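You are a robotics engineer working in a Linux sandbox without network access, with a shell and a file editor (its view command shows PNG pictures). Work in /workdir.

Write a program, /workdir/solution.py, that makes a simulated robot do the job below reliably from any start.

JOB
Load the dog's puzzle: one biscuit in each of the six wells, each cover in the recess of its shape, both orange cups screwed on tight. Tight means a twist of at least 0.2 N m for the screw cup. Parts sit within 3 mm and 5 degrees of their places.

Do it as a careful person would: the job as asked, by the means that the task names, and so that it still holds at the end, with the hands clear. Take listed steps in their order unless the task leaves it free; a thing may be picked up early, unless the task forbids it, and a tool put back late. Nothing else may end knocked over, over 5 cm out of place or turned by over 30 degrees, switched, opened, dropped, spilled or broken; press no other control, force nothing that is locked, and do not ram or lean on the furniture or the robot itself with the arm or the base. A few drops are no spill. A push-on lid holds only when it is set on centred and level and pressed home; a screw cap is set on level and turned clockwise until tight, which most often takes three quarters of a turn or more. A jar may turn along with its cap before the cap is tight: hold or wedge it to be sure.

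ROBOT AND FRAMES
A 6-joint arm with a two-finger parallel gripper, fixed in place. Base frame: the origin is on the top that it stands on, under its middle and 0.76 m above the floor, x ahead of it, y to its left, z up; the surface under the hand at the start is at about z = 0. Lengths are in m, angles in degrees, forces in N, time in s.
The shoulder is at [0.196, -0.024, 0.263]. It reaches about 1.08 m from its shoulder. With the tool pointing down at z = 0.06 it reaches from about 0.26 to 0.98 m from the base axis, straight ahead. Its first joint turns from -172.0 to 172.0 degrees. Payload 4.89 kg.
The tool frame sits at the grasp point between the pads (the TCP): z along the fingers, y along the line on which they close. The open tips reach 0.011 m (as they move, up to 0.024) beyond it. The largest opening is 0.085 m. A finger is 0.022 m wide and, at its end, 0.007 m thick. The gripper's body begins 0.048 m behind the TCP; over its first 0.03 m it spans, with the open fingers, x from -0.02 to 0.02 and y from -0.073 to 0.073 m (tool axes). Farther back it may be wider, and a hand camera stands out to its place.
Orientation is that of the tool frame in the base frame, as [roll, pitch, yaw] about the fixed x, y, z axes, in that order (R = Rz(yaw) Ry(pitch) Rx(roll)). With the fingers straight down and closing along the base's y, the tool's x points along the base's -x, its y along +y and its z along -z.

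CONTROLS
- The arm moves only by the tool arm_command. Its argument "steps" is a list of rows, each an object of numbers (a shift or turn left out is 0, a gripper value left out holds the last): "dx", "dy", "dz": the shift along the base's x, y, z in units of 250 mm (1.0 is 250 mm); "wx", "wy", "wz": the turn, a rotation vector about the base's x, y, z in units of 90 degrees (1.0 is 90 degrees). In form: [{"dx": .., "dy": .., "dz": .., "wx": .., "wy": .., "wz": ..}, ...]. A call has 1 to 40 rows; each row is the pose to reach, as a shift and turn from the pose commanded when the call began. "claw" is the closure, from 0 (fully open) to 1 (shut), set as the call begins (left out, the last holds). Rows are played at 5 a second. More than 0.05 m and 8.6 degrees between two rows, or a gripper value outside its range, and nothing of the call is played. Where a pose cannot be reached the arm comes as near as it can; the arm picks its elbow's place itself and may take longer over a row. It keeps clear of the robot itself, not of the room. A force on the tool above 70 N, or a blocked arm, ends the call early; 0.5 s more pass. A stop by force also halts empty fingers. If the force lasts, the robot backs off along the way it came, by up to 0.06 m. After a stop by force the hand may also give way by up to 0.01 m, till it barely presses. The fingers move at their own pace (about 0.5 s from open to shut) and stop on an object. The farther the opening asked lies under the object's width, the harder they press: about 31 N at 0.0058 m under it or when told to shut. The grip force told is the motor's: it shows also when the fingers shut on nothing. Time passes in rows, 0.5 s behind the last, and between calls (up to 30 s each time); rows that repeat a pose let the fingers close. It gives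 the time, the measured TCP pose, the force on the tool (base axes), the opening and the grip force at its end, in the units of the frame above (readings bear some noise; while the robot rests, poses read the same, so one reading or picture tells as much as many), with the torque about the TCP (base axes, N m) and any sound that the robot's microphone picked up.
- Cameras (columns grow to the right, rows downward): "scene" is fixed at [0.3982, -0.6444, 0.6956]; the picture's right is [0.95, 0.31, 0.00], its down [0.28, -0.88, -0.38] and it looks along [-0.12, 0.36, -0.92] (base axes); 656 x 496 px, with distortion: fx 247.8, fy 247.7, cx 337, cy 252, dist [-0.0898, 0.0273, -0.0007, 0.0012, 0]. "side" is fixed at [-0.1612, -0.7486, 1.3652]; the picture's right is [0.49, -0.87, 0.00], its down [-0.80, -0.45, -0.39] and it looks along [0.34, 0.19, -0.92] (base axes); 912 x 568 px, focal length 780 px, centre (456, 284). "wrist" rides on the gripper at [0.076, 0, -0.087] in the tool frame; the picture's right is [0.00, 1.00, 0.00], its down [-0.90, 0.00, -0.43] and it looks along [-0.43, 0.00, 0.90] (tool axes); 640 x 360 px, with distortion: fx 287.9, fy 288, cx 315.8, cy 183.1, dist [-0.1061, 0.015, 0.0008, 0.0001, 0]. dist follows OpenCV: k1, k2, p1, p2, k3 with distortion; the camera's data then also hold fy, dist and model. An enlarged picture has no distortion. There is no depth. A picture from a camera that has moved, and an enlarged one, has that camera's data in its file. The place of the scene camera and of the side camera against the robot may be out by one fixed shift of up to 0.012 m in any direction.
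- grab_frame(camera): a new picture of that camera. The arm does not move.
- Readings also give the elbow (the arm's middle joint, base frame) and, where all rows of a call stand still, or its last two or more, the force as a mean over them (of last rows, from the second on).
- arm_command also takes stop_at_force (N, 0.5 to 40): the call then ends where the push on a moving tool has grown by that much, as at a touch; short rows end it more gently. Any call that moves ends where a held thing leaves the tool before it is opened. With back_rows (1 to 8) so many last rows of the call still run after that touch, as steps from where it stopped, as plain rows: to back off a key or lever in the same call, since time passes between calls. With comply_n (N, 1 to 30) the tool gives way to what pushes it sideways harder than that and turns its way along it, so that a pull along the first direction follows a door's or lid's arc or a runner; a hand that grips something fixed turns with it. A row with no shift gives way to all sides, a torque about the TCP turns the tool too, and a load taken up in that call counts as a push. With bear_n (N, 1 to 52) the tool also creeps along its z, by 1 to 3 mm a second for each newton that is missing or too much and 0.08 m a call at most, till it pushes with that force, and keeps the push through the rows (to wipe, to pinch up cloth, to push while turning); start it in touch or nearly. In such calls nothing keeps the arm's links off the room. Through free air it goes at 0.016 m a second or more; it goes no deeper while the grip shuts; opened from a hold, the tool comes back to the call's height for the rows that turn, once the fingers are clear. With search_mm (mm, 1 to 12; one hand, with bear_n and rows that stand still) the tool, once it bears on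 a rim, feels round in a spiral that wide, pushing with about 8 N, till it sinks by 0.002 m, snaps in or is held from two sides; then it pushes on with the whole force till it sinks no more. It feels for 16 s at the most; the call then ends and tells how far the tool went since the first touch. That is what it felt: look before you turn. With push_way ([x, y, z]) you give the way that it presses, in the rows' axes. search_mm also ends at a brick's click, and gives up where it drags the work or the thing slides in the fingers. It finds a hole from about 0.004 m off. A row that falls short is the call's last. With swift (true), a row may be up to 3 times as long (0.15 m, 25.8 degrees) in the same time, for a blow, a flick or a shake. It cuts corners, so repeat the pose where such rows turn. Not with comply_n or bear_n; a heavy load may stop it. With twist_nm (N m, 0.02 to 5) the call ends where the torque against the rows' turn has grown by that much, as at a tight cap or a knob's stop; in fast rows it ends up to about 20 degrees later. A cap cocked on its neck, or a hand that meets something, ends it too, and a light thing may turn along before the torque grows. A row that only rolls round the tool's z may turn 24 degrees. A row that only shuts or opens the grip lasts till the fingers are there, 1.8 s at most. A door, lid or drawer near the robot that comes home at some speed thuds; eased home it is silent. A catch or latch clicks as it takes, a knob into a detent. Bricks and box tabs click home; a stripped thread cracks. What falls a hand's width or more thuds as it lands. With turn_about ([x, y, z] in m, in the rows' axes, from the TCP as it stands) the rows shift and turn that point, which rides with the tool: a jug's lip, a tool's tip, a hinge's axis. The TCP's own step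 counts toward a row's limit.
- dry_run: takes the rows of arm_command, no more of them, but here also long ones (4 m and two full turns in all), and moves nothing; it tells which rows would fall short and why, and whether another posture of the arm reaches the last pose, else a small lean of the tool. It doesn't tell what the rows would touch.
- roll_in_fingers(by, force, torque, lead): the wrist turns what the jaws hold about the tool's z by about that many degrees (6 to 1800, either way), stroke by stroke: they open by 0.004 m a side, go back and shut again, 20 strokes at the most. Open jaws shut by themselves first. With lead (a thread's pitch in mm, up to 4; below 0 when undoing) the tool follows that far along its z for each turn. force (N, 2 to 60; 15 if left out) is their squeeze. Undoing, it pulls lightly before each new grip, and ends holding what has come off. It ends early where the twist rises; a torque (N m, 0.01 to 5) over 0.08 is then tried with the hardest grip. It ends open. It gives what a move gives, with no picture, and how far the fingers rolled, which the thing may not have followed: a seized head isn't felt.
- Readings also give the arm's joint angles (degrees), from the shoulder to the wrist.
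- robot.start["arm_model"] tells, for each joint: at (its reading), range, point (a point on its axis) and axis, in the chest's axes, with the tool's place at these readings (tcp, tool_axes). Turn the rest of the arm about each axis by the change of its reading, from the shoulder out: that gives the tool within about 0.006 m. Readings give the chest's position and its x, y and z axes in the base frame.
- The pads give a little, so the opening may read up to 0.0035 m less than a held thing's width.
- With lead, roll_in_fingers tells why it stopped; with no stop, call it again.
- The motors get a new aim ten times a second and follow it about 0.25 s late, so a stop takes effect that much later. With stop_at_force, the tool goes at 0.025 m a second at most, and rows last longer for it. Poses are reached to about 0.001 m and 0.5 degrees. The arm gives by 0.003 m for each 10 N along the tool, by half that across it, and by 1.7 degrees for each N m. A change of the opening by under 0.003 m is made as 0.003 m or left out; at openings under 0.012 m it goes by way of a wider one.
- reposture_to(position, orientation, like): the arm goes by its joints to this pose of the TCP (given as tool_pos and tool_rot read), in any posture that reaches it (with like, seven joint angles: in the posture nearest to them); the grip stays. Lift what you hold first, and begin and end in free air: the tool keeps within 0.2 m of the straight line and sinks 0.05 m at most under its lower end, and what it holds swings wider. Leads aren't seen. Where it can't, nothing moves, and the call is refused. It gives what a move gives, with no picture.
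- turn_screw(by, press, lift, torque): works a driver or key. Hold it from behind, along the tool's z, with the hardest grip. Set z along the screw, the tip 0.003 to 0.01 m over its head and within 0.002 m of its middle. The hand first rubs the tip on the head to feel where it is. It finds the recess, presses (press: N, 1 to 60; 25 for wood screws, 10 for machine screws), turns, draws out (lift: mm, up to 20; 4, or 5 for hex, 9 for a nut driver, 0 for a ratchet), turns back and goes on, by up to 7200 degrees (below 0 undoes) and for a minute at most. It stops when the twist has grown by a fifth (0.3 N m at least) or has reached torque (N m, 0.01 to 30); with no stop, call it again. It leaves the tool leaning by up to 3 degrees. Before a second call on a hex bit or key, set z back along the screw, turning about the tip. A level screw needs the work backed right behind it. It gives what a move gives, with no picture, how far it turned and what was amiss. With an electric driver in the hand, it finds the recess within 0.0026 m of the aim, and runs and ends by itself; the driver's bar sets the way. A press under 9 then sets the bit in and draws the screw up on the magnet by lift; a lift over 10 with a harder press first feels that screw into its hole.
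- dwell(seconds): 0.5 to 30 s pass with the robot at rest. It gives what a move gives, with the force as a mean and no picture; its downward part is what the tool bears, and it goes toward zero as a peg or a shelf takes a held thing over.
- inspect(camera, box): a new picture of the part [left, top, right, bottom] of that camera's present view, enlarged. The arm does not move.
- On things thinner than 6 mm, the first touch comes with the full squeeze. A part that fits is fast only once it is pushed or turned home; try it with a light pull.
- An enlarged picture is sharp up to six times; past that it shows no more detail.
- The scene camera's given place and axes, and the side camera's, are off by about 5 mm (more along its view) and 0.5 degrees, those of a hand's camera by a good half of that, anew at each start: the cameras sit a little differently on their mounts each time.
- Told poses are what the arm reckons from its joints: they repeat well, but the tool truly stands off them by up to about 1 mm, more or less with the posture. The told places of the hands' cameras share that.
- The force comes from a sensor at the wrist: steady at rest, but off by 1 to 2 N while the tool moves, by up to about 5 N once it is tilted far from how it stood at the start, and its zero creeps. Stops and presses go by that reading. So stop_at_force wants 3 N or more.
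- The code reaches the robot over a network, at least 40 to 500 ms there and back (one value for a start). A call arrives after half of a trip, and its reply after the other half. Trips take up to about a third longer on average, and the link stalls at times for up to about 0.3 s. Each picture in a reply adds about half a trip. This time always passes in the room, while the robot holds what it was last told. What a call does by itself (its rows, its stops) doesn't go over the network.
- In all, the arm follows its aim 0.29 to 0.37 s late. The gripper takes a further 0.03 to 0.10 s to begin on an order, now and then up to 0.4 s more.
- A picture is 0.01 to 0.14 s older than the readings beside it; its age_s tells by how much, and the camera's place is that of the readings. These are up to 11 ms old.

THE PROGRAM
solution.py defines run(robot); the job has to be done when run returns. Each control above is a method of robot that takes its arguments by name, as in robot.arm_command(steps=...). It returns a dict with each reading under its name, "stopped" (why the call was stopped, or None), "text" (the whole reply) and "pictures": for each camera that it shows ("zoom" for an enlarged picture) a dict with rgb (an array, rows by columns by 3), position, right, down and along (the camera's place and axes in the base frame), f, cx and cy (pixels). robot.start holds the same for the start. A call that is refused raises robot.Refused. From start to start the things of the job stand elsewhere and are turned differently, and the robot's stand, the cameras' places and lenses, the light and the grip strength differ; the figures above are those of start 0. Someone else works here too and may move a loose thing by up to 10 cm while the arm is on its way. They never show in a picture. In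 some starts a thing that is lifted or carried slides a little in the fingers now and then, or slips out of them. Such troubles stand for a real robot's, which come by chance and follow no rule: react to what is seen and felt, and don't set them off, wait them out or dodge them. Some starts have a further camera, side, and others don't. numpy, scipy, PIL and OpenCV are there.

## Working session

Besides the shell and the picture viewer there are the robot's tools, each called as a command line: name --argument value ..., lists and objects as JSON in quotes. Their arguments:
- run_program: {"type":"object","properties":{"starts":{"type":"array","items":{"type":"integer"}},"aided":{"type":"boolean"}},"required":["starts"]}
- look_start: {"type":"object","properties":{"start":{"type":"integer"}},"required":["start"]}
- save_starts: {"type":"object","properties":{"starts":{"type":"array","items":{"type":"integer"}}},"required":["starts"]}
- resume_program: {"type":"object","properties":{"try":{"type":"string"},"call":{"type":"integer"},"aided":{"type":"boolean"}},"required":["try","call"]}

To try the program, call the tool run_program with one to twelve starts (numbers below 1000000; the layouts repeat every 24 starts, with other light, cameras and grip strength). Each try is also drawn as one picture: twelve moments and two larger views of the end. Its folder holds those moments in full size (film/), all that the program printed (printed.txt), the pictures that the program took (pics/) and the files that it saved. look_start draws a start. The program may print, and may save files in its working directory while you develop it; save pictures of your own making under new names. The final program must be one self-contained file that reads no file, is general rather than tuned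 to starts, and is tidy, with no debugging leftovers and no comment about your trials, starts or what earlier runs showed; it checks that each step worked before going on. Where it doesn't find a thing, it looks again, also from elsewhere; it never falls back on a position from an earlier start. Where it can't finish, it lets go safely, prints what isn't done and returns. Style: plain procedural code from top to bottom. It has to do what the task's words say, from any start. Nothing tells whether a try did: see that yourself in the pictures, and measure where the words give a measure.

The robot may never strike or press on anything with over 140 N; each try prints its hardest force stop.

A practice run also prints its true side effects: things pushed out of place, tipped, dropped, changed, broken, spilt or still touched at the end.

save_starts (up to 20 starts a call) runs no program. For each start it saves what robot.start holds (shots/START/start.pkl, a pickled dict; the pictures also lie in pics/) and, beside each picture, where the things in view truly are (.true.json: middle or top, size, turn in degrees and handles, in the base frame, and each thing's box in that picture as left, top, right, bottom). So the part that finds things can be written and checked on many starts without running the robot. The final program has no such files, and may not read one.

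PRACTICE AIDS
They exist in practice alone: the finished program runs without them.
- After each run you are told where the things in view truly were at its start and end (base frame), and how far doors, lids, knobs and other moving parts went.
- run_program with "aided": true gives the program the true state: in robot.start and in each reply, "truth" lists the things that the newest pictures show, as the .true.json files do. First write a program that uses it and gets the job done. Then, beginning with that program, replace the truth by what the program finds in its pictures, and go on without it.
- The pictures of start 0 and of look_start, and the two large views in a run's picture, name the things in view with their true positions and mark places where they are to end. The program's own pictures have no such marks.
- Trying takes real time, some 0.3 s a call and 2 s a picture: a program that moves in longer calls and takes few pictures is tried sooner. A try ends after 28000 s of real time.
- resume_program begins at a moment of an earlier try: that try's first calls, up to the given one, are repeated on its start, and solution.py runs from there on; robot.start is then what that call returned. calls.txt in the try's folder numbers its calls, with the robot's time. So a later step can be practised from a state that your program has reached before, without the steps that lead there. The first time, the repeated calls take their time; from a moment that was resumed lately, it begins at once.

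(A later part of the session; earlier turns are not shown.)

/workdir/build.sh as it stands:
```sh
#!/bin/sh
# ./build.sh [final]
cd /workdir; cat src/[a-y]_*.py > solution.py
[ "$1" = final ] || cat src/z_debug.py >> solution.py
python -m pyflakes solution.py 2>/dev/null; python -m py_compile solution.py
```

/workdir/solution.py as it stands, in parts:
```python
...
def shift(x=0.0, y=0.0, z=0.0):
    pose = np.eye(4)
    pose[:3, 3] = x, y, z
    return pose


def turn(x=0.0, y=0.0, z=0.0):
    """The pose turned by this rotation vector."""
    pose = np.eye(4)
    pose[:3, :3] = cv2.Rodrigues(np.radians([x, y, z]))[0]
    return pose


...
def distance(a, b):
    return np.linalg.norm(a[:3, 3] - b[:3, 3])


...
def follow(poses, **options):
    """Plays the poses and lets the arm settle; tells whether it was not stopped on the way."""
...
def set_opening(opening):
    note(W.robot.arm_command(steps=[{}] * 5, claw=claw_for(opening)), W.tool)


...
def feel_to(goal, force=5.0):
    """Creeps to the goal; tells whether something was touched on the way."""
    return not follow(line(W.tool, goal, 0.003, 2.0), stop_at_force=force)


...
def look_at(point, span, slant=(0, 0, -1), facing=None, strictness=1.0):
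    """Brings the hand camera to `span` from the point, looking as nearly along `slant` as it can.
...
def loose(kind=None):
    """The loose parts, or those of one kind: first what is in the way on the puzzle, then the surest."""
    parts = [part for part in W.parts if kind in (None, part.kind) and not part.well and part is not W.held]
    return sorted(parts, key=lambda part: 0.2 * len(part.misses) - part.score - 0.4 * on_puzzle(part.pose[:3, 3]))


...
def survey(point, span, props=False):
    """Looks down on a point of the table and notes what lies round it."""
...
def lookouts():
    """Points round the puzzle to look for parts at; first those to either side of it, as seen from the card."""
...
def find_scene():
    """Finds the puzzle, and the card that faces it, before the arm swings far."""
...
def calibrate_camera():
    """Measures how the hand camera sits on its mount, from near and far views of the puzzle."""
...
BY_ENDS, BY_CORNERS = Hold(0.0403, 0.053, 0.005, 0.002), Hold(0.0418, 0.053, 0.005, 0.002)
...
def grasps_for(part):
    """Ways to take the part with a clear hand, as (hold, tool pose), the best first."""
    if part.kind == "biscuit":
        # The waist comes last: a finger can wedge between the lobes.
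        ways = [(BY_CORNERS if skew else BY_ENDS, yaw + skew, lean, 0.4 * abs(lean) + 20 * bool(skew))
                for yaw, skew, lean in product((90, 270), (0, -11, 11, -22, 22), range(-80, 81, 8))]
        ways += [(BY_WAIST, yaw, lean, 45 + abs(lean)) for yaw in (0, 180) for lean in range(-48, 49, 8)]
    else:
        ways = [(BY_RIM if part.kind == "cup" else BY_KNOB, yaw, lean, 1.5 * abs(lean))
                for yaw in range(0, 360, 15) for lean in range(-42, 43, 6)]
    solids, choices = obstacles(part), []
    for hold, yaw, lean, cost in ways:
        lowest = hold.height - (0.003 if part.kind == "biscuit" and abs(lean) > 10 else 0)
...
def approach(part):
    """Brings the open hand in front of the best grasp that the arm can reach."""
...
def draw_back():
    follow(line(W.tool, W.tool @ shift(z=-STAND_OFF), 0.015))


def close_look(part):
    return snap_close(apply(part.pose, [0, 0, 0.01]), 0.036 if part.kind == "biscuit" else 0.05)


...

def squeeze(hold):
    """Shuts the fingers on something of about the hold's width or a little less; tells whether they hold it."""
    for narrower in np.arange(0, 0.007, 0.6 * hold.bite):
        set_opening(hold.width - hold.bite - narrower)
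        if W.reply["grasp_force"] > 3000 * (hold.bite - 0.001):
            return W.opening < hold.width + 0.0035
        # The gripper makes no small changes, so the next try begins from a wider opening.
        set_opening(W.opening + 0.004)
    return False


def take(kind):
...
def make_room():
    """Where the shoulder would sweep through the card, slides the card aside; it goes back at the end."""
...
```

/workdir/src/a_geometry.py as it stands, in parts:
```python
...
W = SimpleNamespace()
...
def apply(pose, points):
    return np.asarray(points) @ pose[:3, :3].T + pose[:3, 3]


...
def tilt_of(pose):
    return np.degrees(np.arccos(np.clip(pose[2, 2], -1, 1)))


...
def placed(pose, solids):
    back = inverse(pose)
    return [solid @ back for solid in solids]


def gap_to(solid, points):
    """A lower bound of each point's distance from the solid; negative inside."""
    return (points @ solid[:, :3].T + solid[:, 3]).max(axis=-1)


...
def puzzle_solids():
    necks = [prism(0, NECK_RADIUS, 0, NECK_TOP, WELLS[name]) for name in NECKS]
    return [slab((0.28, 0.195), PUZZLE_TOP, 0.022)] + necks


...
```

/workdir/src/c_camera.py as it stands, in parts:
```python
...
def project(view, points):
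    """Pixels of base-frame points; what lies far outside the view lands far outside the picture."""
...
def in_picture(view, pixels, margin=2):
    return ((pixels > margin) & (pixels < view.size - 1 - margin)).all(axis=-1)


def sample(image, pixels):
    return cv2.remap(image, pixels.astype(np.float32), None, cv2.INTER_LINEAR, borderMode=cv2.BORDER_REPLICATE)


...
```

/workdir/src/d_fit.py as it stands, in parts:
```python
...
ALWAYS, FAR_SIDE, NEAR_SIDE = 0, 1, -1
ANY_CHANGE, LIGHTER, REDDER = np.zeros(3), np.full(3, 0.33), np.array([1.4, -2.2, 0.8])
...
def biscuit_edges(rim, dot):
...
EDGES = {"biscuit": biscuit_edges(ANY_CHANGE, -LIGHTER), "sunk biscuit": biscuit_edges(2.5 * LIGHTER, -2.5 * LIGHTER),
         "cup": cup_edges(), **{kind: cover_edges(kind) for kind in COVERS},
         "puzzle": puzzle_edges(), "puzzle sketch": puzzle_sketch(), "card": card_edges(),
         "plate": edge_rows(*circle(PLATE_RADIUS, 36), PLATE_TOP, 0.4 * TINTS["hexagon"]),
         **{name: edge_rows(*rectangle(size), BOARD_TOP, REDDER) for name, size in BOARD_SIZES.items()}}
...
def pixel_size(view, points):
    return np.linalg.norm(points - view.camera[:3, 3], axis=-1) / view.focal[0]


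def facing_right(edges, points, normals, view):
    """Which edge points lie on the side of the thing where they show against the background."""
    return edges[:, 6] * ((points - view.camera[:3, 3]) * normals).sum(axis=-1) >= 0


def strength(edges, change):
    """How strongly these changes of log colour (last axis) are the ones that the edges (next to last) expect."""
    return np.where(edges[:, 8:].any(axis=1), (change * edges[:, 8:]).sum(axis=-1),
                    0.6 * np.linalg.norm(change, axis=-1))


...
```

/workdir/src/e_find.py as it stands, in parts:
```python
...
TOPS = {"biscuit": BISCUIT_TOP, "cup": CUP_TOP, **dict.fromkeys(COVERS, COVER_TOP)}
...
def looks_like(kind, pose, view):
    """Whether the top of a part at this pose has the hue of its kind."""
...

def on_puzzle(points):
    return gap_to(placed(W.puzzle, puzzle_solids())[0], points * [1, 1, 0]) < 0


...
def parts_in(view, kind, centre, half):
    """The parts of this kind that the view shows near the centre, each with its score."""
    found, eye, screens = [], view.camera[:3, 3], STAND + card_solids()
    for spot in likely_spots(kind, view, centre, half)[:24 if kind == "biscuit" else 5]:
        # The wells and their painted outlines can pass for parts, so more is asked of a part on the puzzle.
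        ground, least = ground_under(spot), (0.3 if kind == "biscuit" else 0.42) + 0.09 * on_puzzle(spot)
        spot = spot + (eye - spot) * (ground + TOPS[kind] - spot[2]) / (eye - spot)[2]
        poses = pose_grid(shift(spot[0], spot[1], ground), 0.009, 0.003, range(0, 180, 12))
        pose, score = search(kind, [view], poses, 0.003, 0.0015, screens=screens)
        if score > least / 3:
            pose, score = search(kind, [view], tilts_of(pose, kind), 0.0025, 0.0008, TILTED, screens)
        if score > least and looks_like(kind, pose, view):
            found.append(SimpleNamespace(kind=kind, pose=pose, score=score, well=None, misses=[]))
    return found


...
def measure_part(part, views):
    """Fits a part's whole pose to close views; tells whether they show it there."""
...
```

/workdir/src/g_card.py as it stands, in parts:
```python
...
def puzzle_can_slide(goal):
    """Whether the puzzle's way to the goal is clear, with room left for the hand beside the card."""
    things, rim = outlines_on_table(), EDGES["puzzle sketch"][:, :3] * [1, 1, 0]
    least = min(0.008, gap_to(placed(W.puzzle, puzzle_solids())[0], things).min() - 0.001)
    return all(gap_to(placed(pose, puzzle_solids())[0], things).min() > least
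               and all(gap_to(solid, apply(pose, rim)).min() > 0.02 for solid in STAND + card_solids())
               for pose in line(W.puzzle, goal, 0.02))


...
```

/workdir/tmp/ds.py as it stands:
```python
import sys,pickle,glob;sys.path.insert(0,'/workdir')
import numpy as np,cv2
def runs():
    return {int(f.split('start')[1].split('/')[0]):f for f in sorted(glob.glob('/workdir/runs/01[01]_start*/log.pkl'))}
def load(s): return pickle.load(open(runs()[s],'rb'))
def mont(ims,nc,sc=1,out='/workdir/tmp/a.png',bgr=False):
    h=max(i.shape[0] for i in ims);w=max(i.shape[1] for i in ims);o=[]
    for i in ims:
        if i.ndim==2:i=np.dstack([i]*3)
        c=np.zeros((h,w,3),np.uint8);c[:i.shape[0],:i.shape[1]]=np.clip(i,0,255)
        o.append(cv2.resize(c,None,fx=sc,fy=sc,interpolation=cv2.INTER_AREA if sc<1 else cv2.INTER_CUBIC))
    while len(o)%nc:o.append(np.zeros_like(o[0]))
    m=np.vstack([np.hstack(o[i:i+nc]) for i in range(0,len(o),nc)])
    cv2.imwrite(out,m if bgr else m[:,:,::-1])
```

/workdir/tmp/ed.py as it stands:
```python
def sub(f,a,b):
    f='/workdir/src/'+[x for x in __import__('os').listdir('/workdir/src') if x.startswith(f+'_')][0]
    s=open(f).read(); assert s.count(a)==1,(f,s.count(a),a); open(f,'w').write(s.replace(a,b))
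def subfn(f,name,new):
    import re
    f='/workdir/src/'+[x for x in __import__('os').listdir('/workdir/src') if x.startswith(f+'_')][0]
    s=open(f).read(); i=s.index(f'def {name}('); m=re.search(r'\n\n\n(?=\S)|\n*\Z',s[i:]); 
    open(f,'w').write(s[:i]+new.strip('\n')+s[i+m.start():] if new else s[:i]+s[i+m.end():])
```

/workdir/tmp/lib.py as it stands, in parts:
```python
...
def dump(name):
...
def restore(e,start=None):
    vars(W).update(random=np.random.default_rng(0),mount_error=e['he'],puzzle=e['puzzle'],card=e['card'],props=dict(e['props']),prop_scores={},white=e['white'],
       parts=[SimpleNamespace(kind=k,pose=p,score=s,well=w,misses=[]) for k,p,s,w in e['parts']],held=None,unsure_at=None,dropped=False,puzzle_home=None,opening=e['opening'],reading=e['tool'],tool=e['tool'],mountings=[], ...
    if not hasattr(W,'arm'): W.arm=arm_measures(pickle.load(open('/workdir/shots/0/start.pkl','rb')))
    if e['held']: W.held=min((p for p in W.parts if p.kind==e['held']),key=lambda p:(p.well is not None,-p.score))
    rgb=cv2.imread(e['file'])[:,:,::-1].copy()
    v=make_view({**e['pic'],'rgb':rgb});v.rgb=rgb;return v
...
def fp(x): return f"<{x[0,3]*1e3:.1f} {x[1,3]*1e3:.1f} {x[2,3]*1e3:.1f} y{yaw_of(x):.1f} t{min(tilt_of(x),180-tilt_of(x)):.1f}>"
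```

```bash
cd /workdir/tmp; cat > bm.py <<'E'
from lib import *
import lib
variant=sys.argv[1]
def make_edges(rim,dot,bottom):
    rows=biscuit_edges(rim,dot)
    if not bottom: return rows
    low=rows[:44].copy(); low[:,2]=0.0003; low[:,6]=NEAR_SIDE
    return np.vstack([rows,low[::bottom]])
def make_match(k,width):
    def match(edges, poses, view, reach):
        points = edges[:, :3] @ poses[:, :3, :3].transpose(0, 2, 1) + poses[:, None, :3, 3]
        normals = edges[:, 3:6] @ poses[:, :3, :3].transpose(0, 2, 1)
        reach = np.maximum(reach, 1.5 * pixel_size(view, poses[:, None, :3, 3]))
        inner = project(view, points - normals * np.minimum(reach, edges[:, 7])[..., None])
        outer = project(view, points + normals * reach[..., None])
        seen = in_picture(view, inner) & in_picture(view, outer) & facing_right(edges, points, normals, view)
        inside = sample(view.image, inner)
        shown = np.tanh(strength(edges, inside - sample(view.image, outer)) / 0.25)
        plain = ~edges[:, 8:].any(axis=1)
        if plain.any():
            unlike = inside[:, plain] - np.median(inside[:, plain], axis=1, keepdims=True)
            unlike -= k * unlike.mean(axis=-1, keepdims=True)
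            shown[:, plain] *= 1.3 * np.exp(-(unlike ** 2).sum(axis=-1) / width) - 0.3
        return (shown * seen).sum(axis=1), seen.sum(axis=1)
    return match
if variant!='src':
    b,k,w=map(float,variant.split(','))
    lib.EDGES['biscuit']=make_edges(ANY_CHANGE,-LIGHTER,int(b)); lib.match=make_match(k,w)
cases=pickle.load(open('bm.pkl','rb'))
cases=[c for i,c in enumerate(cases) if c[3]['tilt']>3 or i%4==0]
out=[];t0=time.time()
for name,a,b,t in cases:
    v=restore(a); c=np.array(t['centre'])
    W.parts=[p for p in W.parts if p.well or p.kind!='biscuit']
    found=parts_in(v,'biscuit',c,0.16)
    T=np.array([x['centre'] for x in (a['truth'] or [])+b['truth'] if x['name']=='bone biscuit'])
    cen=lambda p:apply(p.pose,[0,0,.006])
    false=[p.score for p in found if np.linalg.norm((T-cen(p))[:,:2],axis=1).min()>0.02 and not any(np.linalg.norm((q.pose-p.pose)[:2,3])<.034 for q in W.parts)]
    near=[p for p in found if np.linalg.norm((cen(p)-c)[:2])<0.015]
    if not near: out.append((name,b['n'],t['tilt'],0,0,99,99,99,false)); continue
    p=max(near,key=lambda p:p.score); e0=np.linalg.norm((cen(p)-c)[:2])
    v=restore(b); W.parts=[q for q in W.parts if np.linalg.norm((cen(q)-c)[:2])>0.015]
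    ok=measure_part(p,[v])
    out.append((name,b['n'],t['tilt'],p.score,ok,e0*1e3,np.linalg.norm((cen(p)-c)[:2])*1e3,tilt_of(p.pose)-t['tilt']%180,false))
pickle.dump(out,open(f'bm_{variant}.pkl','wb'))
for lab,sel in (('flat',[o for o in out if o[2]<=3]),('tilt',[o for o in out if o[2]>3])):
    A=np.array([o[3:8] for o in sel],float)
    print(variant,lab,len(sel),'score',np.percentile(A[:,0],[0,10,50]),'fail',(A[:,1]==0).sum(),'e0',np.percentile(A[:,2],[50,90,100]),'e',np.percentile(A[A[:,1]>0,3],[50,90,100]),'dtilt',np.percentile(abs(A[A[:,1]>0,4]),[50,90,100]))
F=sorted(f for o in out for f in o[8]); print(' false',len(F),np.array(F[-8:]),'time',round(time.time()-t0))
E
export OMP_NUM_THREADS=1 OPENBLAS_NUM_THREADS=1; (python bm.py src; python bm.py 0,0.6,0.04) > o1.txt 2>&1 & (python bm.py 1,0.6,0.04; python bm.py 1,0,0.04) > o2.txt 2>&1; wait; cat o1.txt o2.txt
```

```text
src flat 46 score [0.69 0.72 0.76] fail 0 e0 [1.16 1.93 2.5 ] e [1.   1.64 2.01] dtilt [0. 0. 0.]
src tilt 43 score [0.   0.46 0.63] fail 1 e0 [ 1.02  1.85 99.  ] e [1.09 1.83 5.91] dtilt [1.38 2.41 2.65]
 false 1 [0.31] time 83
0,0.6,0.04 flat 46 score [0.72 0.75 0.78] fail 0 e0 [1.09 1.79 2.27] e [1.   1.64 2.01] dtilt [0. 0. 0.]
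0,0.6,0.04 tilt 43 score [0.47 0.55 0.66] fail 0 e0 [1.14 1.88 2.12] e [1.08 1.74 2.07] dtilt [1.34 2.41 2.65]
 false 3 [0.31 0.31 0.36] time 98
1,0.6,0.04 flat 46 score [0.74 0.76 0.79] fail 0 e0 [1.07 1.66 1.98] e [1.   1.63 2.  ] dtilt [0. 0. 0.]
1,0.6,0.04 tilt 43 score [0.46 0.52 0.63] fail 1 e0 [1.36 2.89 9.11] e [1.16 2.06 6.79] dtilt [ 1.14 19.02 29.93]
 false 5 [0.32 0.32 0.33 0.34 0.35] time 165
1,0,0.04 flat 46 score [0.66 0.7  0.75] fail 0 e0 [1.06 1.6  2.03] e [1.   1.63 2.  ] dtilt [0. 0. 0.]
1,0,0.04 tilt 43 score [0.   0.39 0.56] fail 2 e0 [ 1.5   3.38 99.  ] e [1.45 2.48 6.79] dtilt [ 2.14 21.53 30.47]
 false 2 [0.31 0.32] time 132
```

```bash
cd /workdir/tmp; export OMP_NUM_THREADS=1 OPENBLAS_NUM_THREADS=1; (python bm.py 0,0.7,0.03) > o1.txt 2>&1 & (python bm.py 0,0.55,0.025) > o2.txt 2>&1; wait; cat o1.txt o2.txt
```

```text
0,0.7,0.03 flat 46 score [0.72 0.75 0.78] fail 0 e0 [1.09 1.87 2.79] e [1.   1.64 2.01] dtilt [0. 0. 0.]
0,0.7,0.03 tilt 43 score [0.47 0.56 0.66] fail 0 e0 [1.13 1.83 2.27] e [1.07 1.74 2.07] dtilt [1.33 2.41 2.65]
 false 3 [0.32 0.32 0.36] time 92
0,0.55,0.025 flat 46 score [0.71 0.73 0.77] fail 0 e0 [1.05 1.67 2.63] e [1.   1.64 2.01] dtilt [0. 0. 0.]
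0,0.55,0.025 tilt 43 score [0.4  0.53 0.64] fail 0 e0 [1.13 2.02 8.98] e [1.11 2.02 8.28] dtilt [1.43 2.5  5.93]
 false 3 [0.31 0.31 0.34] time 85
```

```bash
cd /workdir/tmp; python - <<'E'
from ed import *
sub('d',"""    if plain.any():
        unlike = inside[:, plain] - np.median(inside[:, plain], axis=1, keepdims=True)
        shown[:, plain] *= 1.3 * np.exp(-(unlike ** 2).sum(axis=-1) / 0.04) - 0.3
""","""    if plain.any():
        # Where any change will do, the inside has to be of one colour, though shadows may dim it.
        unlike = inside[:, plain] - np.median(inside[:, plain], axis=1, keepdims=True)
        unlike -= 0.7 * unlike.mean(axis=-1, keepdims=True)
        shown[:, plain] *= 1.3 * np.exp(-(unlike ** 2).sum(axis=-1) / 0.03) - 0.3
""")
E
cat > bm2.py <<'E'
from lib import *
k=int(sys.argv[1]); n=0
for d in sorted(glob.glob('/workdir/runs/01[89]_*')+glob.glob('/workdir/runs/020_*'))[k::2]:
    name=os.path.basename(d); D=dump(name)
    V=[a for a in D if a['stack'][-1:]==['survey'] and 'file' in a and a['truth'] and 'fit_cover' not in a['stack'] and 'screw_cup' not in a['stack']]
    for a in V[:8]:
        v=restore(a); c=W.puzzle[:3,3]
        if not in_picture(v,project(v,c),-100): continue
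        n+=1
        T=np.array([x['centre'] for x in a['truth'] if x['name']=='bone biscuit']+[[9,9,9]])
        for p in parts_in(v,'biscuit',c,0.2):
            cen=apply(p.pose,[0,0,.006])
            if np.linalg.norm((T-cen)[:,:2],axis=1).min()>0.02 and not any(np.linalg.norm((q.pose-p.pose)[:2,3])<.034 for q in W.parts): print(name,a['n'],fp(p.pose),round(p.score,2),on_puzzle(cen))
print(n)
E
export OMP_NUM_THREADS=1 OPENBLAS_NUM_THREADS=1; python bm2.py 0 > o1.txt 2>&1 & python bm2.py 1 > o2.txt 2>&1; wait; cat o1.txt o2.txt
```

```text
018_start102 12 <682.3 231.9 3.1 y128.4 t49.8> 0.32 True
018_start102 12 <734.3 190.3 0.0 y119.5 t4.0> 0.33 False
018_start102 53 <697.9 211.6 3.1 y146.6 t65.6> 0.32 True
018_start102 53 <572.0 292.4 1.6 y45.1 t29.3> 0.34 False
018_start102 53 <495.8 136.4 39.1 y117.4 t43.6> 0.39 True
018_start102 57 <494.5 63.0 3.1 y125.2 t57.5> 0.34 True
018_start104 12 <657.6 -394.0 0.0 y92.0 t5.5> 0.36 True
018_start104 12 <655.0 -293.8 0.4 y76.5 t26.0> 0.35 True
018_start104 12 <656.9 -320.4 0.0 y94.2 t6.2> 0.36 True
018_start104 12 <657.4 -349.3 0.0 y95.6 t10.4> 0.37 True
018_start104 53 <658.1 -400.3 0.4 y94.2 t7.6> 0.39 True
018_start104 53 <658.3 -292.5 0.0 y80.9 t17.4> 0.33 True
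018_start104 53 <657.0 -426.8 0.0 y80.5 t9.8> 0.37 True
018_start104 53 <658.8 -341.1 0.4 y81.2 t16.9> 0.33 True
018_start104 53 <452.0 -303.3 39.1 y60.5 t37.4> 0.4 True
018_start107 24 <573.5 292.8 0.4 y46.6 t22.1> 0.33 False
018_start107 28 <486.6 58.4 0.0 y137.0 t2.4> 0.35 True
018_start96 25 <386.6 -627.8 3.1 y15.4 t57.9> 0.35 True
018_start96 25 <318.9 -643.4 0.0 y9.7 t7.9> 0.37 True
018_start96 25 <365.5 -639.8 0.0 y3.1 t3.4> 0.37 True
018_start96 25 <318.7 -643.6 0.0 y8.5 t7.1> 0.37 True
019_start108 12 <613.5 -363.0 0.4 y82.4 t19.3> 0.32 False
019_start113 33 <489.3 -76.3 0.4 y46.5 t20.3> 0.36 False
019_start113 33 <583.6 -259.3 3.1 y46.1 t49.0> 0.3 True
019_start113 36 <407.0 -174.0 0.0 y46.0 t13.1> 0.33 True
019_start113 39 <410.2 -181.5 3.1 y33.7 t30.5> 0.31 True
019_start116 33 <656.5 -350.3 0.0 y99.2 t14.7> 0.36 True
019_start116 33 <644.1 -304.5 3.1 y103.3 t63.6> 0.33 True
019_start116 33 <655.7 -402.3 0.4 y91.7 t5.0> 0.34 True
019_start116 33 <655.4 -325.6 0.0 y95.0 t10.6> 0.39 True
019_start116 33 <656.1 -373.7 0.0 y91.4 t5.7> 0.36 True
019_start118 33 <668.2 245.6 3.1 y141.9 t56.4> 0.3 True
019_start118 33 <615.4 255.7 0.4 y42.8 t13.6> 0.33 True
019_start118 37 <544.7 7.4 0.4 y139.1 t19.2> 0.33 True
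019_start118 171 <672.5 255.5 0.0 y129.6 t11.6> 0.3 True
019_start118 171 <613.1 256.4 0.4 y44.8 t22.4> 0.34 True
019_start128 12 <663.3 -382.8 0.4 y79.2 t25.9> 0.34 False
019_start128 66 <654.1 -369.0 0.4 y85.4 t11.8> 0.31 True
019_start128 66 <613.9 -250.8 0.4 y-1.6 t11.9> 0.34 True
019_start128 70 <388.5 -381.3 0.4 y100.0 t23.1> 0.32 True
020_start120 43 <388.7 -628.5 3.1 y16.3 t59.2> 0.37 True
020_start120 43 <320.2 -645.0 0.0 y1.8 t8.1> 0.38 True
020_start120 43 <366.4 -641.5 0.0 y5.0 t0.0> 0.39 True
020_start120 46 <339.3 -382.7 3.1 y-2.9 t58.3> 0.3 True
020_start120 46 <290.9 -376.1 0.0 y2.5 t6.4> 0.31 True
020_start122 33 <658.7 -556.3 0.0 y156.8 t0.0> 0.48 False
020_start122 33 <587.5 -555.3 3.1 y-9.8 t34.6> 0.31 False
020_start122 33 <548.0 -510.0 1.6 y158.7 t34.6> 0.32 False
020_start122 36 <722.5 -389.2 1.6 y82.8 t34.4> 0.36 False
020_start122 36 <722.1 -410.1 1.6 y83.0 t32.2> 0.34 False
020_start122 36 <702.1 -566.2 0.4 y-178.8 t17.5> 0.36 False
020_start122 36 <551.1 -557.7 3.1 y85.5 t51.0> 0.31 False
020_start122 64 <657.2 -567.4 0.4 y56.0 t15.2> 0.35 False
020_start124 12 <643.3 -411.2 1.6 y88.7 t23.3> 0.34 True
020_start124 12 <691.4 -287.7 3.1 y61.5 t51.4> 0.31 False
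020_start124 66 <646.3 -398.3 0.4 y99.2 t13.4> 0.31 True
020_start124 66 <591.5 -248.3 3.1 y-14.7 t47.3> 0.32 False
020_start124 70 <383.4 -367.0 3.1 y75.5 t53.2> 0.32 True
020_start124 179 <387.0 -456.0 1.6 y105.5 t34.1> 0.34 True
020_start126 12 <735.0 189.9 0.4 y111.7 t13.6> 0.3 True
020_start126 53 <705.9 222.6 0.0 y131.1 t6.5> 0.3 True
020_start126 57 <485.6 59.4 0.0 y130.8 t7.9> 0.36 True
020_start126 57 <450.6 93.9 0.0 y138.2 t6.1> 0.34 True
76
018_start103 12 <647.4 -315.1 0.0 y86.8 t0.0> 0.35 True
018_start103 12 <644.2 -382.9 0.4 y77.7 t15.9> 0.38 True
018_start103 79 <634.3 -296.4 3.1 y100.6 t62.9> 0.33 True
018_start103 79 <639.5 -391.0 0.0 y86.9 t1.4> 0.39 True
018_start103 79 <633.3 -322.1 3.1 y103.5 t62.8> 0.36 True
018_start103 79 <642.6 -340.8 0.0 y86.1 t0.0> 0.37 True
018_start105 71 <656.8 -344.1 0.4 y76.6 t24.1> 0.35 True
018_start105 103 <386.1 -251.4 1.6 y35.2 t34.1> 0.37 False
018_start119 12 <638.9 -528.9 1.6 y120.5 t49.6> 0.32 True
018_start119 57 <364.6 -402.1 0.0 y95.5 t6.6> 0.33 True
018_start119 57 <367.3 -421.7 0.4 y94.2 t2.4> 0.35 True
018_start119 57 <372.5 -534.6 0.0 y73.0 t19.0> 0.35 True
018_start119 57 <374.1 -501.0 0.0 y87.0 t12.4> 0.36 True
018_start119 110 <415.6 -366.2 0.4 y-9.2 t12.1> 0.3 False
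018_start97 12 <654.2 -413.6 0.0 y90.3 t2.1> 0.34 False
018_start97 53 <646.7 -415.3 0.0 y91.2 t1.8> 0.32 True
018_start97 53 <646.1 -385.8 0.0 y91.5 t0.0> 0.33 True
018_start97 53 <645.9 -333.9 0.0 y81.4 t16.3> 0.32 True
018_start97 53 <603.2 -263.2 1.6 y2.4 t28.3> 0.32 False
018_start97 57 <387.8 -374.1 3.1 y81.6 t61.0> 0.34 True
019_start111 29 <543.7 91.0 3.1 y146.5 t48.5> 0.32 True
019_start111 29 <577.2 45.0 3.1 y120.9 t37.6> 0.35 True
019_start111 29 <631.0 -27.7 1.6 y132.2 t34.7> 0.44 True
019_start111 29 <602.2 11.0 1.6 y124.1 t30.2> 0.4 True
019_start117 13 <712.8 -275.3 1.6 y60.8 t33.9> 0.31 False
019_start117 13 <657.5 -243.2 1.6 y113.4 t32.7> 0.34 True
019_start117 13 <656.1 -247.9 0.0 y82.8 t11.8> 0.35 True
019_start117 67 <653.1 -390.6 0.4 y67.0 t15.0> 0.38 True
019_start127 12 <645.8 -383.4 0.4 y76.4 t17.2> 0.35 True
019_start127 53 <604.7 -263.9 0.4 y-2.3 t25.5> 0.33 False
019_start127 57 <372.8 -405.4 0.4 y84.0 t14.5> 0.32 True
019_start131 25 <633.6 289.9 0.0 y128.4 t13.2> 0.37 True
019_start131 25 <713.3 208.6 0.4 y149.9 t28.3> 0.38 True
019_start131 25 <557.4 66.5 36.4 y33.8 t26.7> 0.41 True
020_start121 12 <651.4 -416.4 0.0 y93.7 t6.4> 0.37 False
020_start121 12 <650.2 -312.2 0.0 y84.4 t11.2> 0.34 False
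020_start121 12 <651.1 -387.4 0.0 y88.4 t5.3> 0.38 False
020_start121 53 <650.0 -303.9 0.4 y100.2 t16.2> 0.34 True
020_start121 53 <638.2 -410.3 3.1 y81.4 t58.5> 0.38 True
020_start121 53 <648.7 -309.7 0.0 y79.9 t18.1> 0.35 True
020_start121 53 <649.0 -340.5 0.0 y95.1 t7.8> 0.37 True
020_start121 53 <648.3 -444.2 0.0 y87.5 t1.4> 0.34 True
020_start121 53 <585.9 -267.7 0.4 y-8.7 t23.0> 0.39 False
020_start121 53 <606.3 -265.3 1.6 y-0.4 t22.8> 0.34 False
020_start123 25 <475.9 -10.7 0.0 y52.0 t0.0> 0.37 True
020_start123 25 <462.6 -30.0 0.0 y45.7 t12.4> 0.33 True
020_start123 29 <246.0 134.6 0.0 y49.2 t3.2> 0.3 True
020_start123 29 <365.9 197.9 3.1 y126.9 t49.2> 0.31 True
020_start125 24 <107.0 -467.4 0.0 y56.6 t11.6> 0.4 False
020_start125 24 <122.3 -535.4 3.1 y160.7 t54.4> 0.32 True
020_start125 27 <360.0 -458.0 0.4 y160.6 t18.0> 0.38 True
020_start125 161 <106.8 -469.2 0.0 y58.8 t9.0> 0.41 False
020_start125 161 <122.5 -537.3 3.1 y157.9 t50.1> 0.31 True
020_start125 161 <126.6 -549.3 0.4 y154.8 t7.1> 0.3 True
020_start139 79 <655.8 167.6 0.4 y121.5 t12.8> 0.31 True
020_start139 79 <671.7 140.0 0.4 y112.3 t22.6> 0.34 True
75
```

```bash
cd /workdir/tmp; python - <<'E'
from ed import *
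sub('e',"""def on_puzzle(points):
    return gap_to(placed(W.puzzle, puzzle_solids())[0], points * [1, 1, 0]) < 0
""","""def gap_to_puzzle(points):
    return gap_to(placed(W.puzzle, puzzle_solids())[0], points)


def on_puzzle(points):
    return gap_to_puzzle(points * [1, 1, 0]) < 0
""")
sub('e',"""        if score > least and looks_like(kind, pose, view):""","""        if score > least and looks_like(kind, pose, view) and gap_to_puzzle(apply(pose, [0, 0, TOPS[kind]])) > 0.005:""")
sub('g',"gap_to(placed(W.puzzle, puzzle_solids())[0], things).min() - 0.001","gap_to_puzzle(things).min() - 0.001")
E
export OMP_NUM_THREADS=1 OPENBLAS_NUM_THREADS=1; python bm2.py 0 > o1.txt 2>&1 & python bm2.py 1 > o2.txt 2>&1; wait; cat o1.txt o2.txt
```

```text
018_start102 53 <495.8 136.4 39.1 y117.4 t43.6> 0.39 True
018_start104 53 <452.0 -303.3 39.1 y60.5 t37.4> 0.4 True
019_start113 33 <489.3 -76.3 0.4 y46.5 t20.3> 0.36 False
020_start122 33 <658.7 -556.3 0.0 y156.8 t0.0> 0.48 False
020_start122 33 <587.5 -555.3 3.1 y-9.8 t34.6> 0.31 False
020_start122 33 <548.0 -510.0 1.6 y158.7 t34.6> 0.32 False
020_start122 36 <702.1 -566.2 0.4 y-178.8 t17.5> 0.36 False
020_start122 36 <551.1 -557.7 3.1 y85.5 t51.0> 0.31 False
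020_start122 64 <657.2 -567.4 0.4 y56.0 t15.2> 0.35 False
020_start124 12 <691.4 -287.7 3.1 y61.5 t51.4> 0.31 False
76
019_start117 13 <712.8 -275.3 1.6 y60.8 t33.9> 0.31 False
019_start131 25 <557.4 66.5 36.4 y33.8 t26.7> 0.41 True
020_start125 24 <107.0 -467.4 0.0 y56.6 t11.6> 0.4 False
020_start125 161 <106.8 -469.2 0.0 y58.8 t9.0> 0.41 False
75
```

```bash
cd /workdir/tmp; python - <<'E'
from ed import *
sub('f',"""        # The waist comes last: a finger can wedge between the lobes.
        ways = [(BY_CORNERS if skew else BY_ENDS, yaw + skew, lean, 0.4 * abs(lean) + 20 * bool(skew))""",
"""        # The ends come first: at the waist a finger can wedge between the lobes, and a single lobe crushes easily.
        ways = [(BY_CORNERS if skew else BY_ENDS, yaw + skew, lean, 0.4 * abs(lean) + 70 * bool(skew))""")
subfn('f','squeeze','''
def squeeze(hold):
    """Shuts the fingers on something of about the hold's width or a little less; tells whether they hold it."""
    for narrower in 0.6 * hold.bite * np.arange(6):
        set_opening(hold.width - hold.bite - narrower)
        if W.reply["grasp_force"] > 3000 * (hold.bite - 0.001):
            return -0.009 < W.opening - hold.width < 0.0035
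        # The gripper makes no small changes, so the next try begins from a wider opening.
        set_opening(W.opening + 0.004)
    return False
''')
E
cat > x_dent2.py <<'E'

def load_puzzle(undone):
    undone.clear()
    find_scene(); make_room(); calibrate_camera()
    for place in lookouts()[:2]: survey(place, 0.36, props=True)
    used = []
    for _ in range(6):
        parts = [p for p in loose("biscuit") if p.score > 0.5 and not any(distance(p.pose, u) < 0.03 for u in used)]
        if not parts: break
        part = parts[0]; used.append(part.pose)
        if not look_at(part.pose[:3, 3], 0.2): continue
        v = close_look(part); measure_part(part, [v])
        try:
            approach(part); measure_part(part, [v, close_look(part)]); hold, pose = approach(part)
        except Failed: continue
        feel_to(pose); close_look(part); out = []
        for w in np.arange(hold.width - 0.0007, hold.width - 0.007, -0.0006):
            set_opening(max(w, W.opening) + 0.005); set_opening(w)
            f = W.reply["grasp_force"]; out.append(f"{w*1e3:.1f}>{W.opening*1e3:.1f}:{f}" + ("!" if W.reply["stopped"] else ""))
            if f > 16: break
        set_opening(hold.opening); close_look(part); draw_back()
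        print((part.pose[:2, 3] * 1e3).round(), hold.width, round(180 - tilt_of(pose)), " ".join(out))
E
cd ..; ./build.sh final; cat tmp/x_dent2.py >> solution.py
```

```text
(no output)
```

run_program --starts '[123,125]'

```text
start 123: the program ran to its end; ended at 484 s after 229 calls; force stops 0; side effects: dog biscuit1 broken; dog biscuit2 broken; dog biscuit5 broken; picture: runs/023_start123/film.png
truly, at the start (base frame, m): dog puzzle middle [0.369, 0.074, 0.024], turned 141.0 degrees; bone biscuit middle [0.118, 0.168, 0.006], turned -57.0 degrees; bone biscuit middle [0.09, 0.41, 0.012], turned -43.0 degrees; bone biscuit middle [0.175, 0.376, 0.016], turned -35.0 degrees; bone biscuit middle [0.052, 0.311, 0.016], turned -6.0 degrees; bone biscuit middle [0.136, 0.323, 0.016], turned 160.0 degrees; bone biscuit middle [0.002, 0.35, 0.006], turned -87.0 degrees; square cover middle [0.476, -0.185, 0.016], turned 130.0 degrees; pentagon cover middle [0.633, 0.001, 0.026], turned -39.0 degrees; round cover middle [0.587, -0.129, 0.026], turned -146.0 degrees; hexagon cover middle [0.726, -0.158, 0.026], turned -45.0 degrees; screw cup middle [0.511, -0.09, 0.022], turned -45.0 degrees; screw cup middle [0.655, -0.087, 0.022], turned -45.0 degrees; leaflet middle [0.585, 0.299, 0.133], turned -43.0 degrees; pepper mill middle [0.716, 0.404, 0.09], turned 54.0 degrees; pillar candle middle [0.773, 0.337, 0.067], turned -45.0 degrees
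truly, at the end (base frame, m): dog puzzle middle [0.369, 0.074, 0.024], turned 141.0 degrees; bone biscuit middle [0.117, 0.167, 0.006], turned -57.0 degrees; bone biscuit middle [0.09, 0.41, 0.011], turned -42.0 degrees; bone biscuit middle [0.175, 0.376, 0.016], turned -34.0 degrees; bone biscuit middle [0.052, 0.311, 0.016], turned -5.0 degrees; bone biscuit middle [0.136, 0.323, 0.016], turned 161.0 degrees; bone biscuit middle [0.002, 0.351, 0.006], turned -86.0 degrees; square cover middle [0.476, -0.185, 0.016], turned 130.0 degrees; pentagon cover middle [0.633, 0.001, 0.026], turned -39.0 degrees; round cover middle [0.587, -0.129, 0.026], turned -146.0 degrees; hexagon cover middle [0.726, -0.158, 0.026], turned -45.0 degrees; screw cup middle [0.511, -0.09, 0.022], turned -45.0 degrees; screw cup middle [0.655, -0.087, 0.022], turned -45.0 degrees; biscuit board middle [0.187, 0.308, 0.005], turned -45.0 degrees
[ 52. 310.] 0.0403 0 39.6>40.3:0.7 39.0>39.1:0.0! 38.4>38.4:0.3 37.8>38.4:0.5 37.2>38.4:2.0 36.6>37.6:3.9 36.0>37.6:4.7 35.4>37.6:7.0 34.8>37.2:11.2 34.2>37.2:13.1 33.6>37.2:15.6
[136. 322.] 0.0403 0 39.6>40.3:2.3 39.0>39.9:3.4 38.4>39.9:4.5 37.8>39.9:7.0 37.2>39.9:7.8 36.6>39.5:11.2 36.0>39.5:15.2 35.4>39.1:19.0
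[175. 375.] 0.0403 0 39.6>40.3:3.2 39.0>39.9:3.5 38.4>38.4:0.1! 37.8>38.4:0.1 37.2>37.6:0.1 36.6>37.2:2.1 36.0>37.2:3.2 35.4>37.2:5.7 34.8>36.9:7.2 34.2>36.9:11.0 33.6>36.9:13.3
[  2. 350.] 0.0403 0 39.6>40.3:0.8 39.0>39.1:0.0! 38.4>38.0:0.1 37.8>38.0:0.1 37.2>37.2:0.2 36.6>37.2:0.1 36.0>36.9:2.0 35.4>36.5:3.0 34.8>36.5:5.0 34.2>36.5:7.4 33.6>36.1:10.9
[117. 168.] 0.0418 32 41.1>41.4:0.8 40.5>41.4:3.2 39.9>41.4:5.6 39.3>41.0:6.9 38.7>41.0:8.2 38.1>41.0:13.1 37.5>40.7:15.0 36.9>40.7:17.6
[ 91. 408.] 0.0403 17 39.6>40.3:3.5 39.0>40.3:3.4 38.4>40.3:2.6! 37.8>38.0:1.3 37.2>38.0:2.7 36.6>38.0:3.5 36.0>38.4:0.0! 35.4>35.7:0.1 34.8>35.3:2.3 34.2>35.3:3.1 33.6>35.3:5.4
The puzzle is loaded.

start 125: the program ran to its end; ended at 342 s after 180 calls; force stops 0; side effects: none; picture: runs/023_start125/film.png
truly, at the start (base frame, m): dog puzzle middle [0.256, -0.508, 0.024], turned 155.0 degrees; bone biscuit middle [0.247, -0.084, 0.016], turned 38.0 degrees; bone biscuit middle [0.224, -0.151, 0.012], turned -47.0 degrees; bone biscuit middle [0.413, -0.085, 0.016], turned 14.0 degrees; bone biscuit middle [0.223, -0.228, 0.012], turned -170.0 degrees; bone biscuit middle [0.381, -0.163, 0.016], turned 131.0 degrees; bone biscuit middle [0.325, -0.264, 0.016], turned 59.0 degrees; square cover middle [0.202, -0.807, 0.016], turned -42.0 degrees; pentagon cover middle [0.405, -0.725, 0.026], turned -90.0 degrees; round cover middle [0.298, -0.825, 0.026], turned -90.0 degrees; hexagon cover middle [0.402, -0.925, 0.026], turned -90.0 degrees; screw cup middle [0.314, -0.744, 0.022], turned 8.0 degrees; screw cup middle [0.402, -0.825, 0.022], turned -90.0 degrees; leaflet middle [0.615, -0.476, 0.133], turned -93.0 degrees; biscuit board middle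 [0.338, -0.18, 0.005], turned -90.0 degrees
truly, at the end (base frame, m): dog puzzle middle [0.256, -0.508, 0.024], turned 155.0 degrees; bone biscuit middle [0.247, -0.083, 0.016], turned 38.0 degrees; bone biscuit middle [0.224, -0.152, 0.012], turned -49.0 degrees; bone biscuit middle [0.413, -0.085, 0.016], turned 14.0 degrees; bone biscuit middle [0.222, -0.227, 0.012], turned -169.0 degrees; bone biscuit middle [0.381, -0.163, 0.016], turned 132.0 degrees; bone biscuit middle [0.325, -0.264, 0.016], turned 60.0 degrees; square cover middle [0.202, -0.807, 0.016], turned -42.0 degrees; pentagon cover middle [0.405, -0.725, 0.026], turned -90.0 degrees; round cover middle [0.298, -0.825, 0.026], turned -90.0 degrees; hexagon cover middle [0.402, -0.925, 0.026], turned -90.0 degrees; screw cup middle [0.314, -0.744, 0.022], turned 8.0 degrees; screw cup middle [0.402, -0.825, 0.022], turned -90.0 degrees; biscuit board middle [0.338, -0.18, 0.005], turned -90.0 degrees
[ 382. -164.] 0.0403 0 39.6>40.3:0.4 39.0>41.2:0.0! 38.4>38.1:0.0 37.8>38.1:0.1 37.2>37.5:1.8 36.6>37.5:3.0 36.0>37.5:5.0 35.4>37.5:6.5 34.8>37.2:12.4 34.2>37.2:13.5 33.6>37.2:17.5
[ 325. -265.] 0.0403 0 39.6>40.3:2.6 39.0>40.0:2.5 38.4>40.0:4.8 37.8>40.0:6.4 37.2>39.7:11.7 36.6>39.7:15.8 36.0>39.7:17.6
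[248. -85.] 0.0403 24 39.6>40.3:3.2 39.0>40.3:3.4 38.4>40.0:4.7 37.8>40.0:6.7 37.2>39.7:10.1 36.6>39.7:15.2 36.0>39.7:17.2
[ 225. -229.] 0.0403 26 39.6>40.3:2.9 39.0>40.3:3.5 38.4>40.0:5.3 37.8>40.0:6.7 37.2>40.0:10.0 36.6>39.7:15.1 36.0>39.7:16.9
[ 226. -152.] 0.02 24 19.3>19.2:0.1 18.7>19.2:0.1 18.1>18.0:0.1 17.5>17.0:0.2 16.9>17.0:0.2 16.3>16.4:0.5 15.7>15.5:0.8 15.1>15.5:0.1 14.5>15.5:2.6 13.9>15.5:4.2 13.3>15.2:6.2
The puzzle is loaded.
```

```bash
cd /workdir/tmp; cat > x_dent3.py <<'E'

def load_puzzle(undone):
    undone.clear()
    find_scene(); make_room(); calibrate_camera()
    for place in lookouts()[:2]: survey(place, 0.36, props=True)
    used = []; out = open("trials.txt", "w"); rng = np.random.default_rng(int(abs(W.puzzle[0, 3]) * 1e4))
    for b in range(6):
        parts = [p for p in loose("biscuit") if p.score > 0.55 and not any(distance(p.pose, u) < 0.03 for u in used)]
        if not parts: break
        part = parts[0]; used.append(part.pose)
        if not look_at(part.pose[:3, 3], 0.2): continue
        v = close_look(part); measure_part(part, [v])
        if tilt_of(part.pose) > 1: continue
        try:
            hold, pose = approach(part)
        except Failed: continue
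        if hold is not BY_ENDS: continue
        feel_to(pose); width = 0.0403
        trials = list(product((0.0127, 0.005), (0.0013, 0.002, 0.0028, 0.0037), (0, 1))) * 2
        for i in rng.permutation(len(trials)):
            wide, bite, off = trials[i]
            set_opening(width + wide)
            if off: follow([pose @ shift(0, rng.choice([-1, 1]) * 0.0008, 0) @ turn(z=rng.uniform(-2, 2))])
            set_opening(width - bite)
            row = [b, width * 1e3, wide * 1e3, bite * 1e3, off, W.opening * 1e3, W.reply["grasp_force"], int(bool(W.reply["stopped"]))]
            event = W.reply["stopped"] or W.opening < width - 0.0013
            if event:
                set_opening(width + wide); set_opening(width - 0.0065); width = W.opening + 0.0004
            print(*[round(x, 1) for x in row], int(bool(event)), round(width * 1e3, 1), file=out, flush=True)
        set_opening(hold.opening); draw_back()
E
cd ..; ./build.sh final; cat tmp/x_dent3.py >> solution.py
```

```text
(no output)
```

run_program --starts '[123,111,113]' --aided true

```text
start 123: the program ran to its end; ended at 686 s after 315 calls; force stops 0; side effects: dog biscuit2 broken; dog biscuit5 broken; picture: runs/024_start123/film.png
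truly, at the start (base frame, m): dog puzzle middle [0.369, 0.074, 0.024], turned 141.0 degrees; bone biscuit middle [0.118, 0.168, 0.006], turned -57.0 degrees; bone biscuit middle [0.09, 0.41, 0.012], turned -43.0 degrees; bone biscuit middle [0.175, 0.376, 0.016], turned -35.0 degrees; bone biscuit middle [0.052, 0.311, 0.016], turned -6.0 degrees; bone biscuit middle [0.136, 0.323, 0.016], turned 160.0 degrees; bone biscuit middle [0.002, 0.35, 0.006], turned -87.0 degrees; square cover middle [0.476, -0.185, 0.016], turned 130.0 degrees; pentagon cover middle [0.633, 0.001, 0.026], turned -39.0 degrees; round cover middle [0.587, -0.129, 0.026], turned -146.0 degrees; hexagon cover middle [0.726, -0.158, 0.026], turned -45.0 degrees; screw cup middle [0.511, -0.09, 0.022], turned -45.0 degrees; screw cup middle [0.655, -0.087, 0.022], turned -45.0 degrees; leaflet middle [0.585, 0.299, 0.133], turned -43.0 degrees; pepper mill middle [0.716, 0.404, 0.09], turned 54.0 degrees; pillar candle middle [0.773, 0.337, 0.067], turned -45.0 degrees
truly, at the end (base frame, m): dog puzzle middle [0.369, 0.074, 0.024], turned 141.0 degrees; bone biscuit middle [0.118, 0.168, 0.006], turned -57.0 degrees; bone biscuit middle [0.09, 0.41, 0.011], turned -43.0 degrees; bone biscuit middle [0.176, 0.375, 0.016], turned -36.0 degrees; bone biscuit middle [0.053, 0.311, 0.016], turned -5.0 degrees; bone biscuit middle [0.188, 0.289, 0.016], turned 156.0 degrees; bone biscuit middle [0.002, 0.35, 0.006], turned -89.0 degrees; square cover middle [0.476, -0.185, 0.016], turned 130.0 degrees; pentagon cover middle [0.633, 0.001, 0.026], turned -39.0 degrees; round cover middle [0.587, -0.129, 0.026], turned -146.0 degrees; hexagon cover middle [0.726, -0.158, 0.026], turned -45.0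 degrees; screw cup middle [0.511, -0.09, 0.022], turned -45.0 degrees; screw cup middle [0.655, -0.087, 0.022], turned -45.0 degrees; biscuit board middle [0.187, 0.308, 0.005], turned -45.0 degrees
The puzzle is loaded.

start 111: the program ran to its end; ended at 1253 s after 567 calls; force stops 0; side effects: none; picture: runs/024_start111/film.png
truly, at the start (base frame, m): dog puzzle middle [0.685, 0.044, 0.024], turned -54.0 degrees; bone biscuit middle [0.376, -0.105, 0.016], turned -158.0 degrees; bone biscuit middle [0.524, -0.168, 0.006], turned 48.0 degrees; bone biscuit middle [0.506, -0.096, 0.016], turned -117.0 degrees; bone biscuit middle [0.373, -0.232, 0.016], turned -112.0 degrees; bone biscuit middle [0.48, -0.008, 0.016], turned -55.0 degrees; bone biscuit middle [0.313, -0.181, 0.016], turned -157.0 degrees; square cover middle [0.923, 0.379, 0.026], turned 46.0 degrees; pentagon cover middle [0.685, 0.304, 0.026], turned 128.0 degrees; round cover middle [0.85, 0.286, 0.026], turned -43.0 degrees; hexagon cover middle [0.848, 0.451, 0.026], turned 46.0 degrees; screw cup middle [0.759, 0.23, 0.022], turned -79.0 degrees; screw cup middle [0.779, 0.379, 0.022], turned 46.0 degrees; leaflet middle [0.412, 0.284, 0.133], turned 42.0 degrees; biscuit board middle [0.4, -0.095, 0.005], turned 45.0 degrees
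truly, at the end (base frame, m): dog puzzle middle [0.685, 0.044, 0.024], turned -54.0 degrees; bone biscuit middle [0.377, -0.104, 0.016], turned -157.0 degrees; bone biscuit middle [0.523, -0.167, 0.006], turned 49.0 degrees; bone biscuit middle [0.505, -0.096, 0.016], turned -115.0 degrees; bone biscuit middle [0.374, -0.231, 0.016], turned -109.0 degrees; bone biscuit middle [0.478, -0.007, 0.016], turned -54.0 degrees; bone biscuit middle [0.311, -0.179, 0.016], turned -157.0 degrees; square cover middle [0.923, 0.379, 0.026], turned 46.0 degrees; pentagon cover middle [0.685, 0.304, 0.026], turned 128.0 degrees; round cover middle [0.85, 0.286, 0.026], turned -43.0 degrees; hexagon cover middle [0.848, 0.451, 0.026], turned 46.0 degrees; screw cup middle [0.759, 0.23, 0.022], turned -79.0 degrees; screw cup middle [0.779, 0.379, 0.022], turned 46.0 degrees; biscuit board middle [0.4, -0.096, 0.005], turned 45.0 degrees; leaflet middle [0.412, 0.284, 0.133], turned 42.0 degrees; drinking glass middle [0.161, 0.278, 0.055], turned 129.0 degrees
The puzzle is loaded.

start 113: the program ran to its end; ended at 270 s after 130 calls; force stops 0; side effects: none; picture: runs/024_start113/film.png
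truly, at the start (base frame, m): dog puzzle middle [0.552, -0.173, 0.024], turned 42.0 degrees; bone biscuit middle [0.359, 0.161, 0.016], turned -9.0 degrees; bone biscuit middle [0.384, 0.304, 0.006], turned 122.0 degrees; bone biscuit middle [0.283, 0.224, 0.006], turned 127.0 degrees; bone biscuit middle [0.343, 0.004, 0.014], turned -79.0 degrees; bone biscuit middle [0.407, 0.071, 0.016], turned 160.0 degrees; bone biscuit middle [0.412, -0.099, 0.006], turned -125.0 degrees; square cover middle [0.724, -0.404, 0.021], turned 24.0 degrees; pentagon cover middle [0.806, -0.213, 0.026], turned -44.0 degrees; round cover middle [0.802, -0.36, 0.026], turned -44.0 degrees; hexagon cover middle [0.947, -0.355, 0.026], turned -44.0 degrees; screw cup middle [0.621, -0.33, 0.012], turned -53.0 degrees; screw cup middle [0.727, -0.249, 0.022], turned 49.0 degrees
truly, at the end (base frame, m): dog puzzle middle [0.552, -0.173, 0.024], turned 42.0 degrees; bone biscuit middle [0.359, 0.161, 0.016], turned -9.0 degrees; bone biscuit middle [0.384, 0.304, 0.006], turned 122.0 degrees; bone biscuit middle [0.283, 0.224, 0.006], turned 127.0 degrees; bone biscuit middle [0.343, 0.004, 0.014], turned -79.0 degrees; bone biscuit middle [0.407, 0.071, 0.016], turned 160.0 degrees; bone biscuit middle [0.413, -0.1, 0.006], turned -124.0 degrees; square cover middle [0.724, -0.404, 0.021], turned 24.0 degrees; pentagon cover middle [0.806, -0.213, 0.026], turned -44.0 degrees; round cover middle [0.802, -0.36, 0.026], turned -44.0 degrees; hexagon cover middle [0.947, -0.355, 0.026], turned -44.0 degrees; screw cup middle [0.621, -0.33, 0.012], turned -53.0 degrees; screw cup middle [0.727, -0.249, 0.022], turned 49.0 degrees; biscuit board middle [0.4, 0.095, 0.005], turned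 -45.0 degrees; leaflet middle [0.758, 0.103, 0.133], turned -40.0 degrees
The puzzle is loaded.
```

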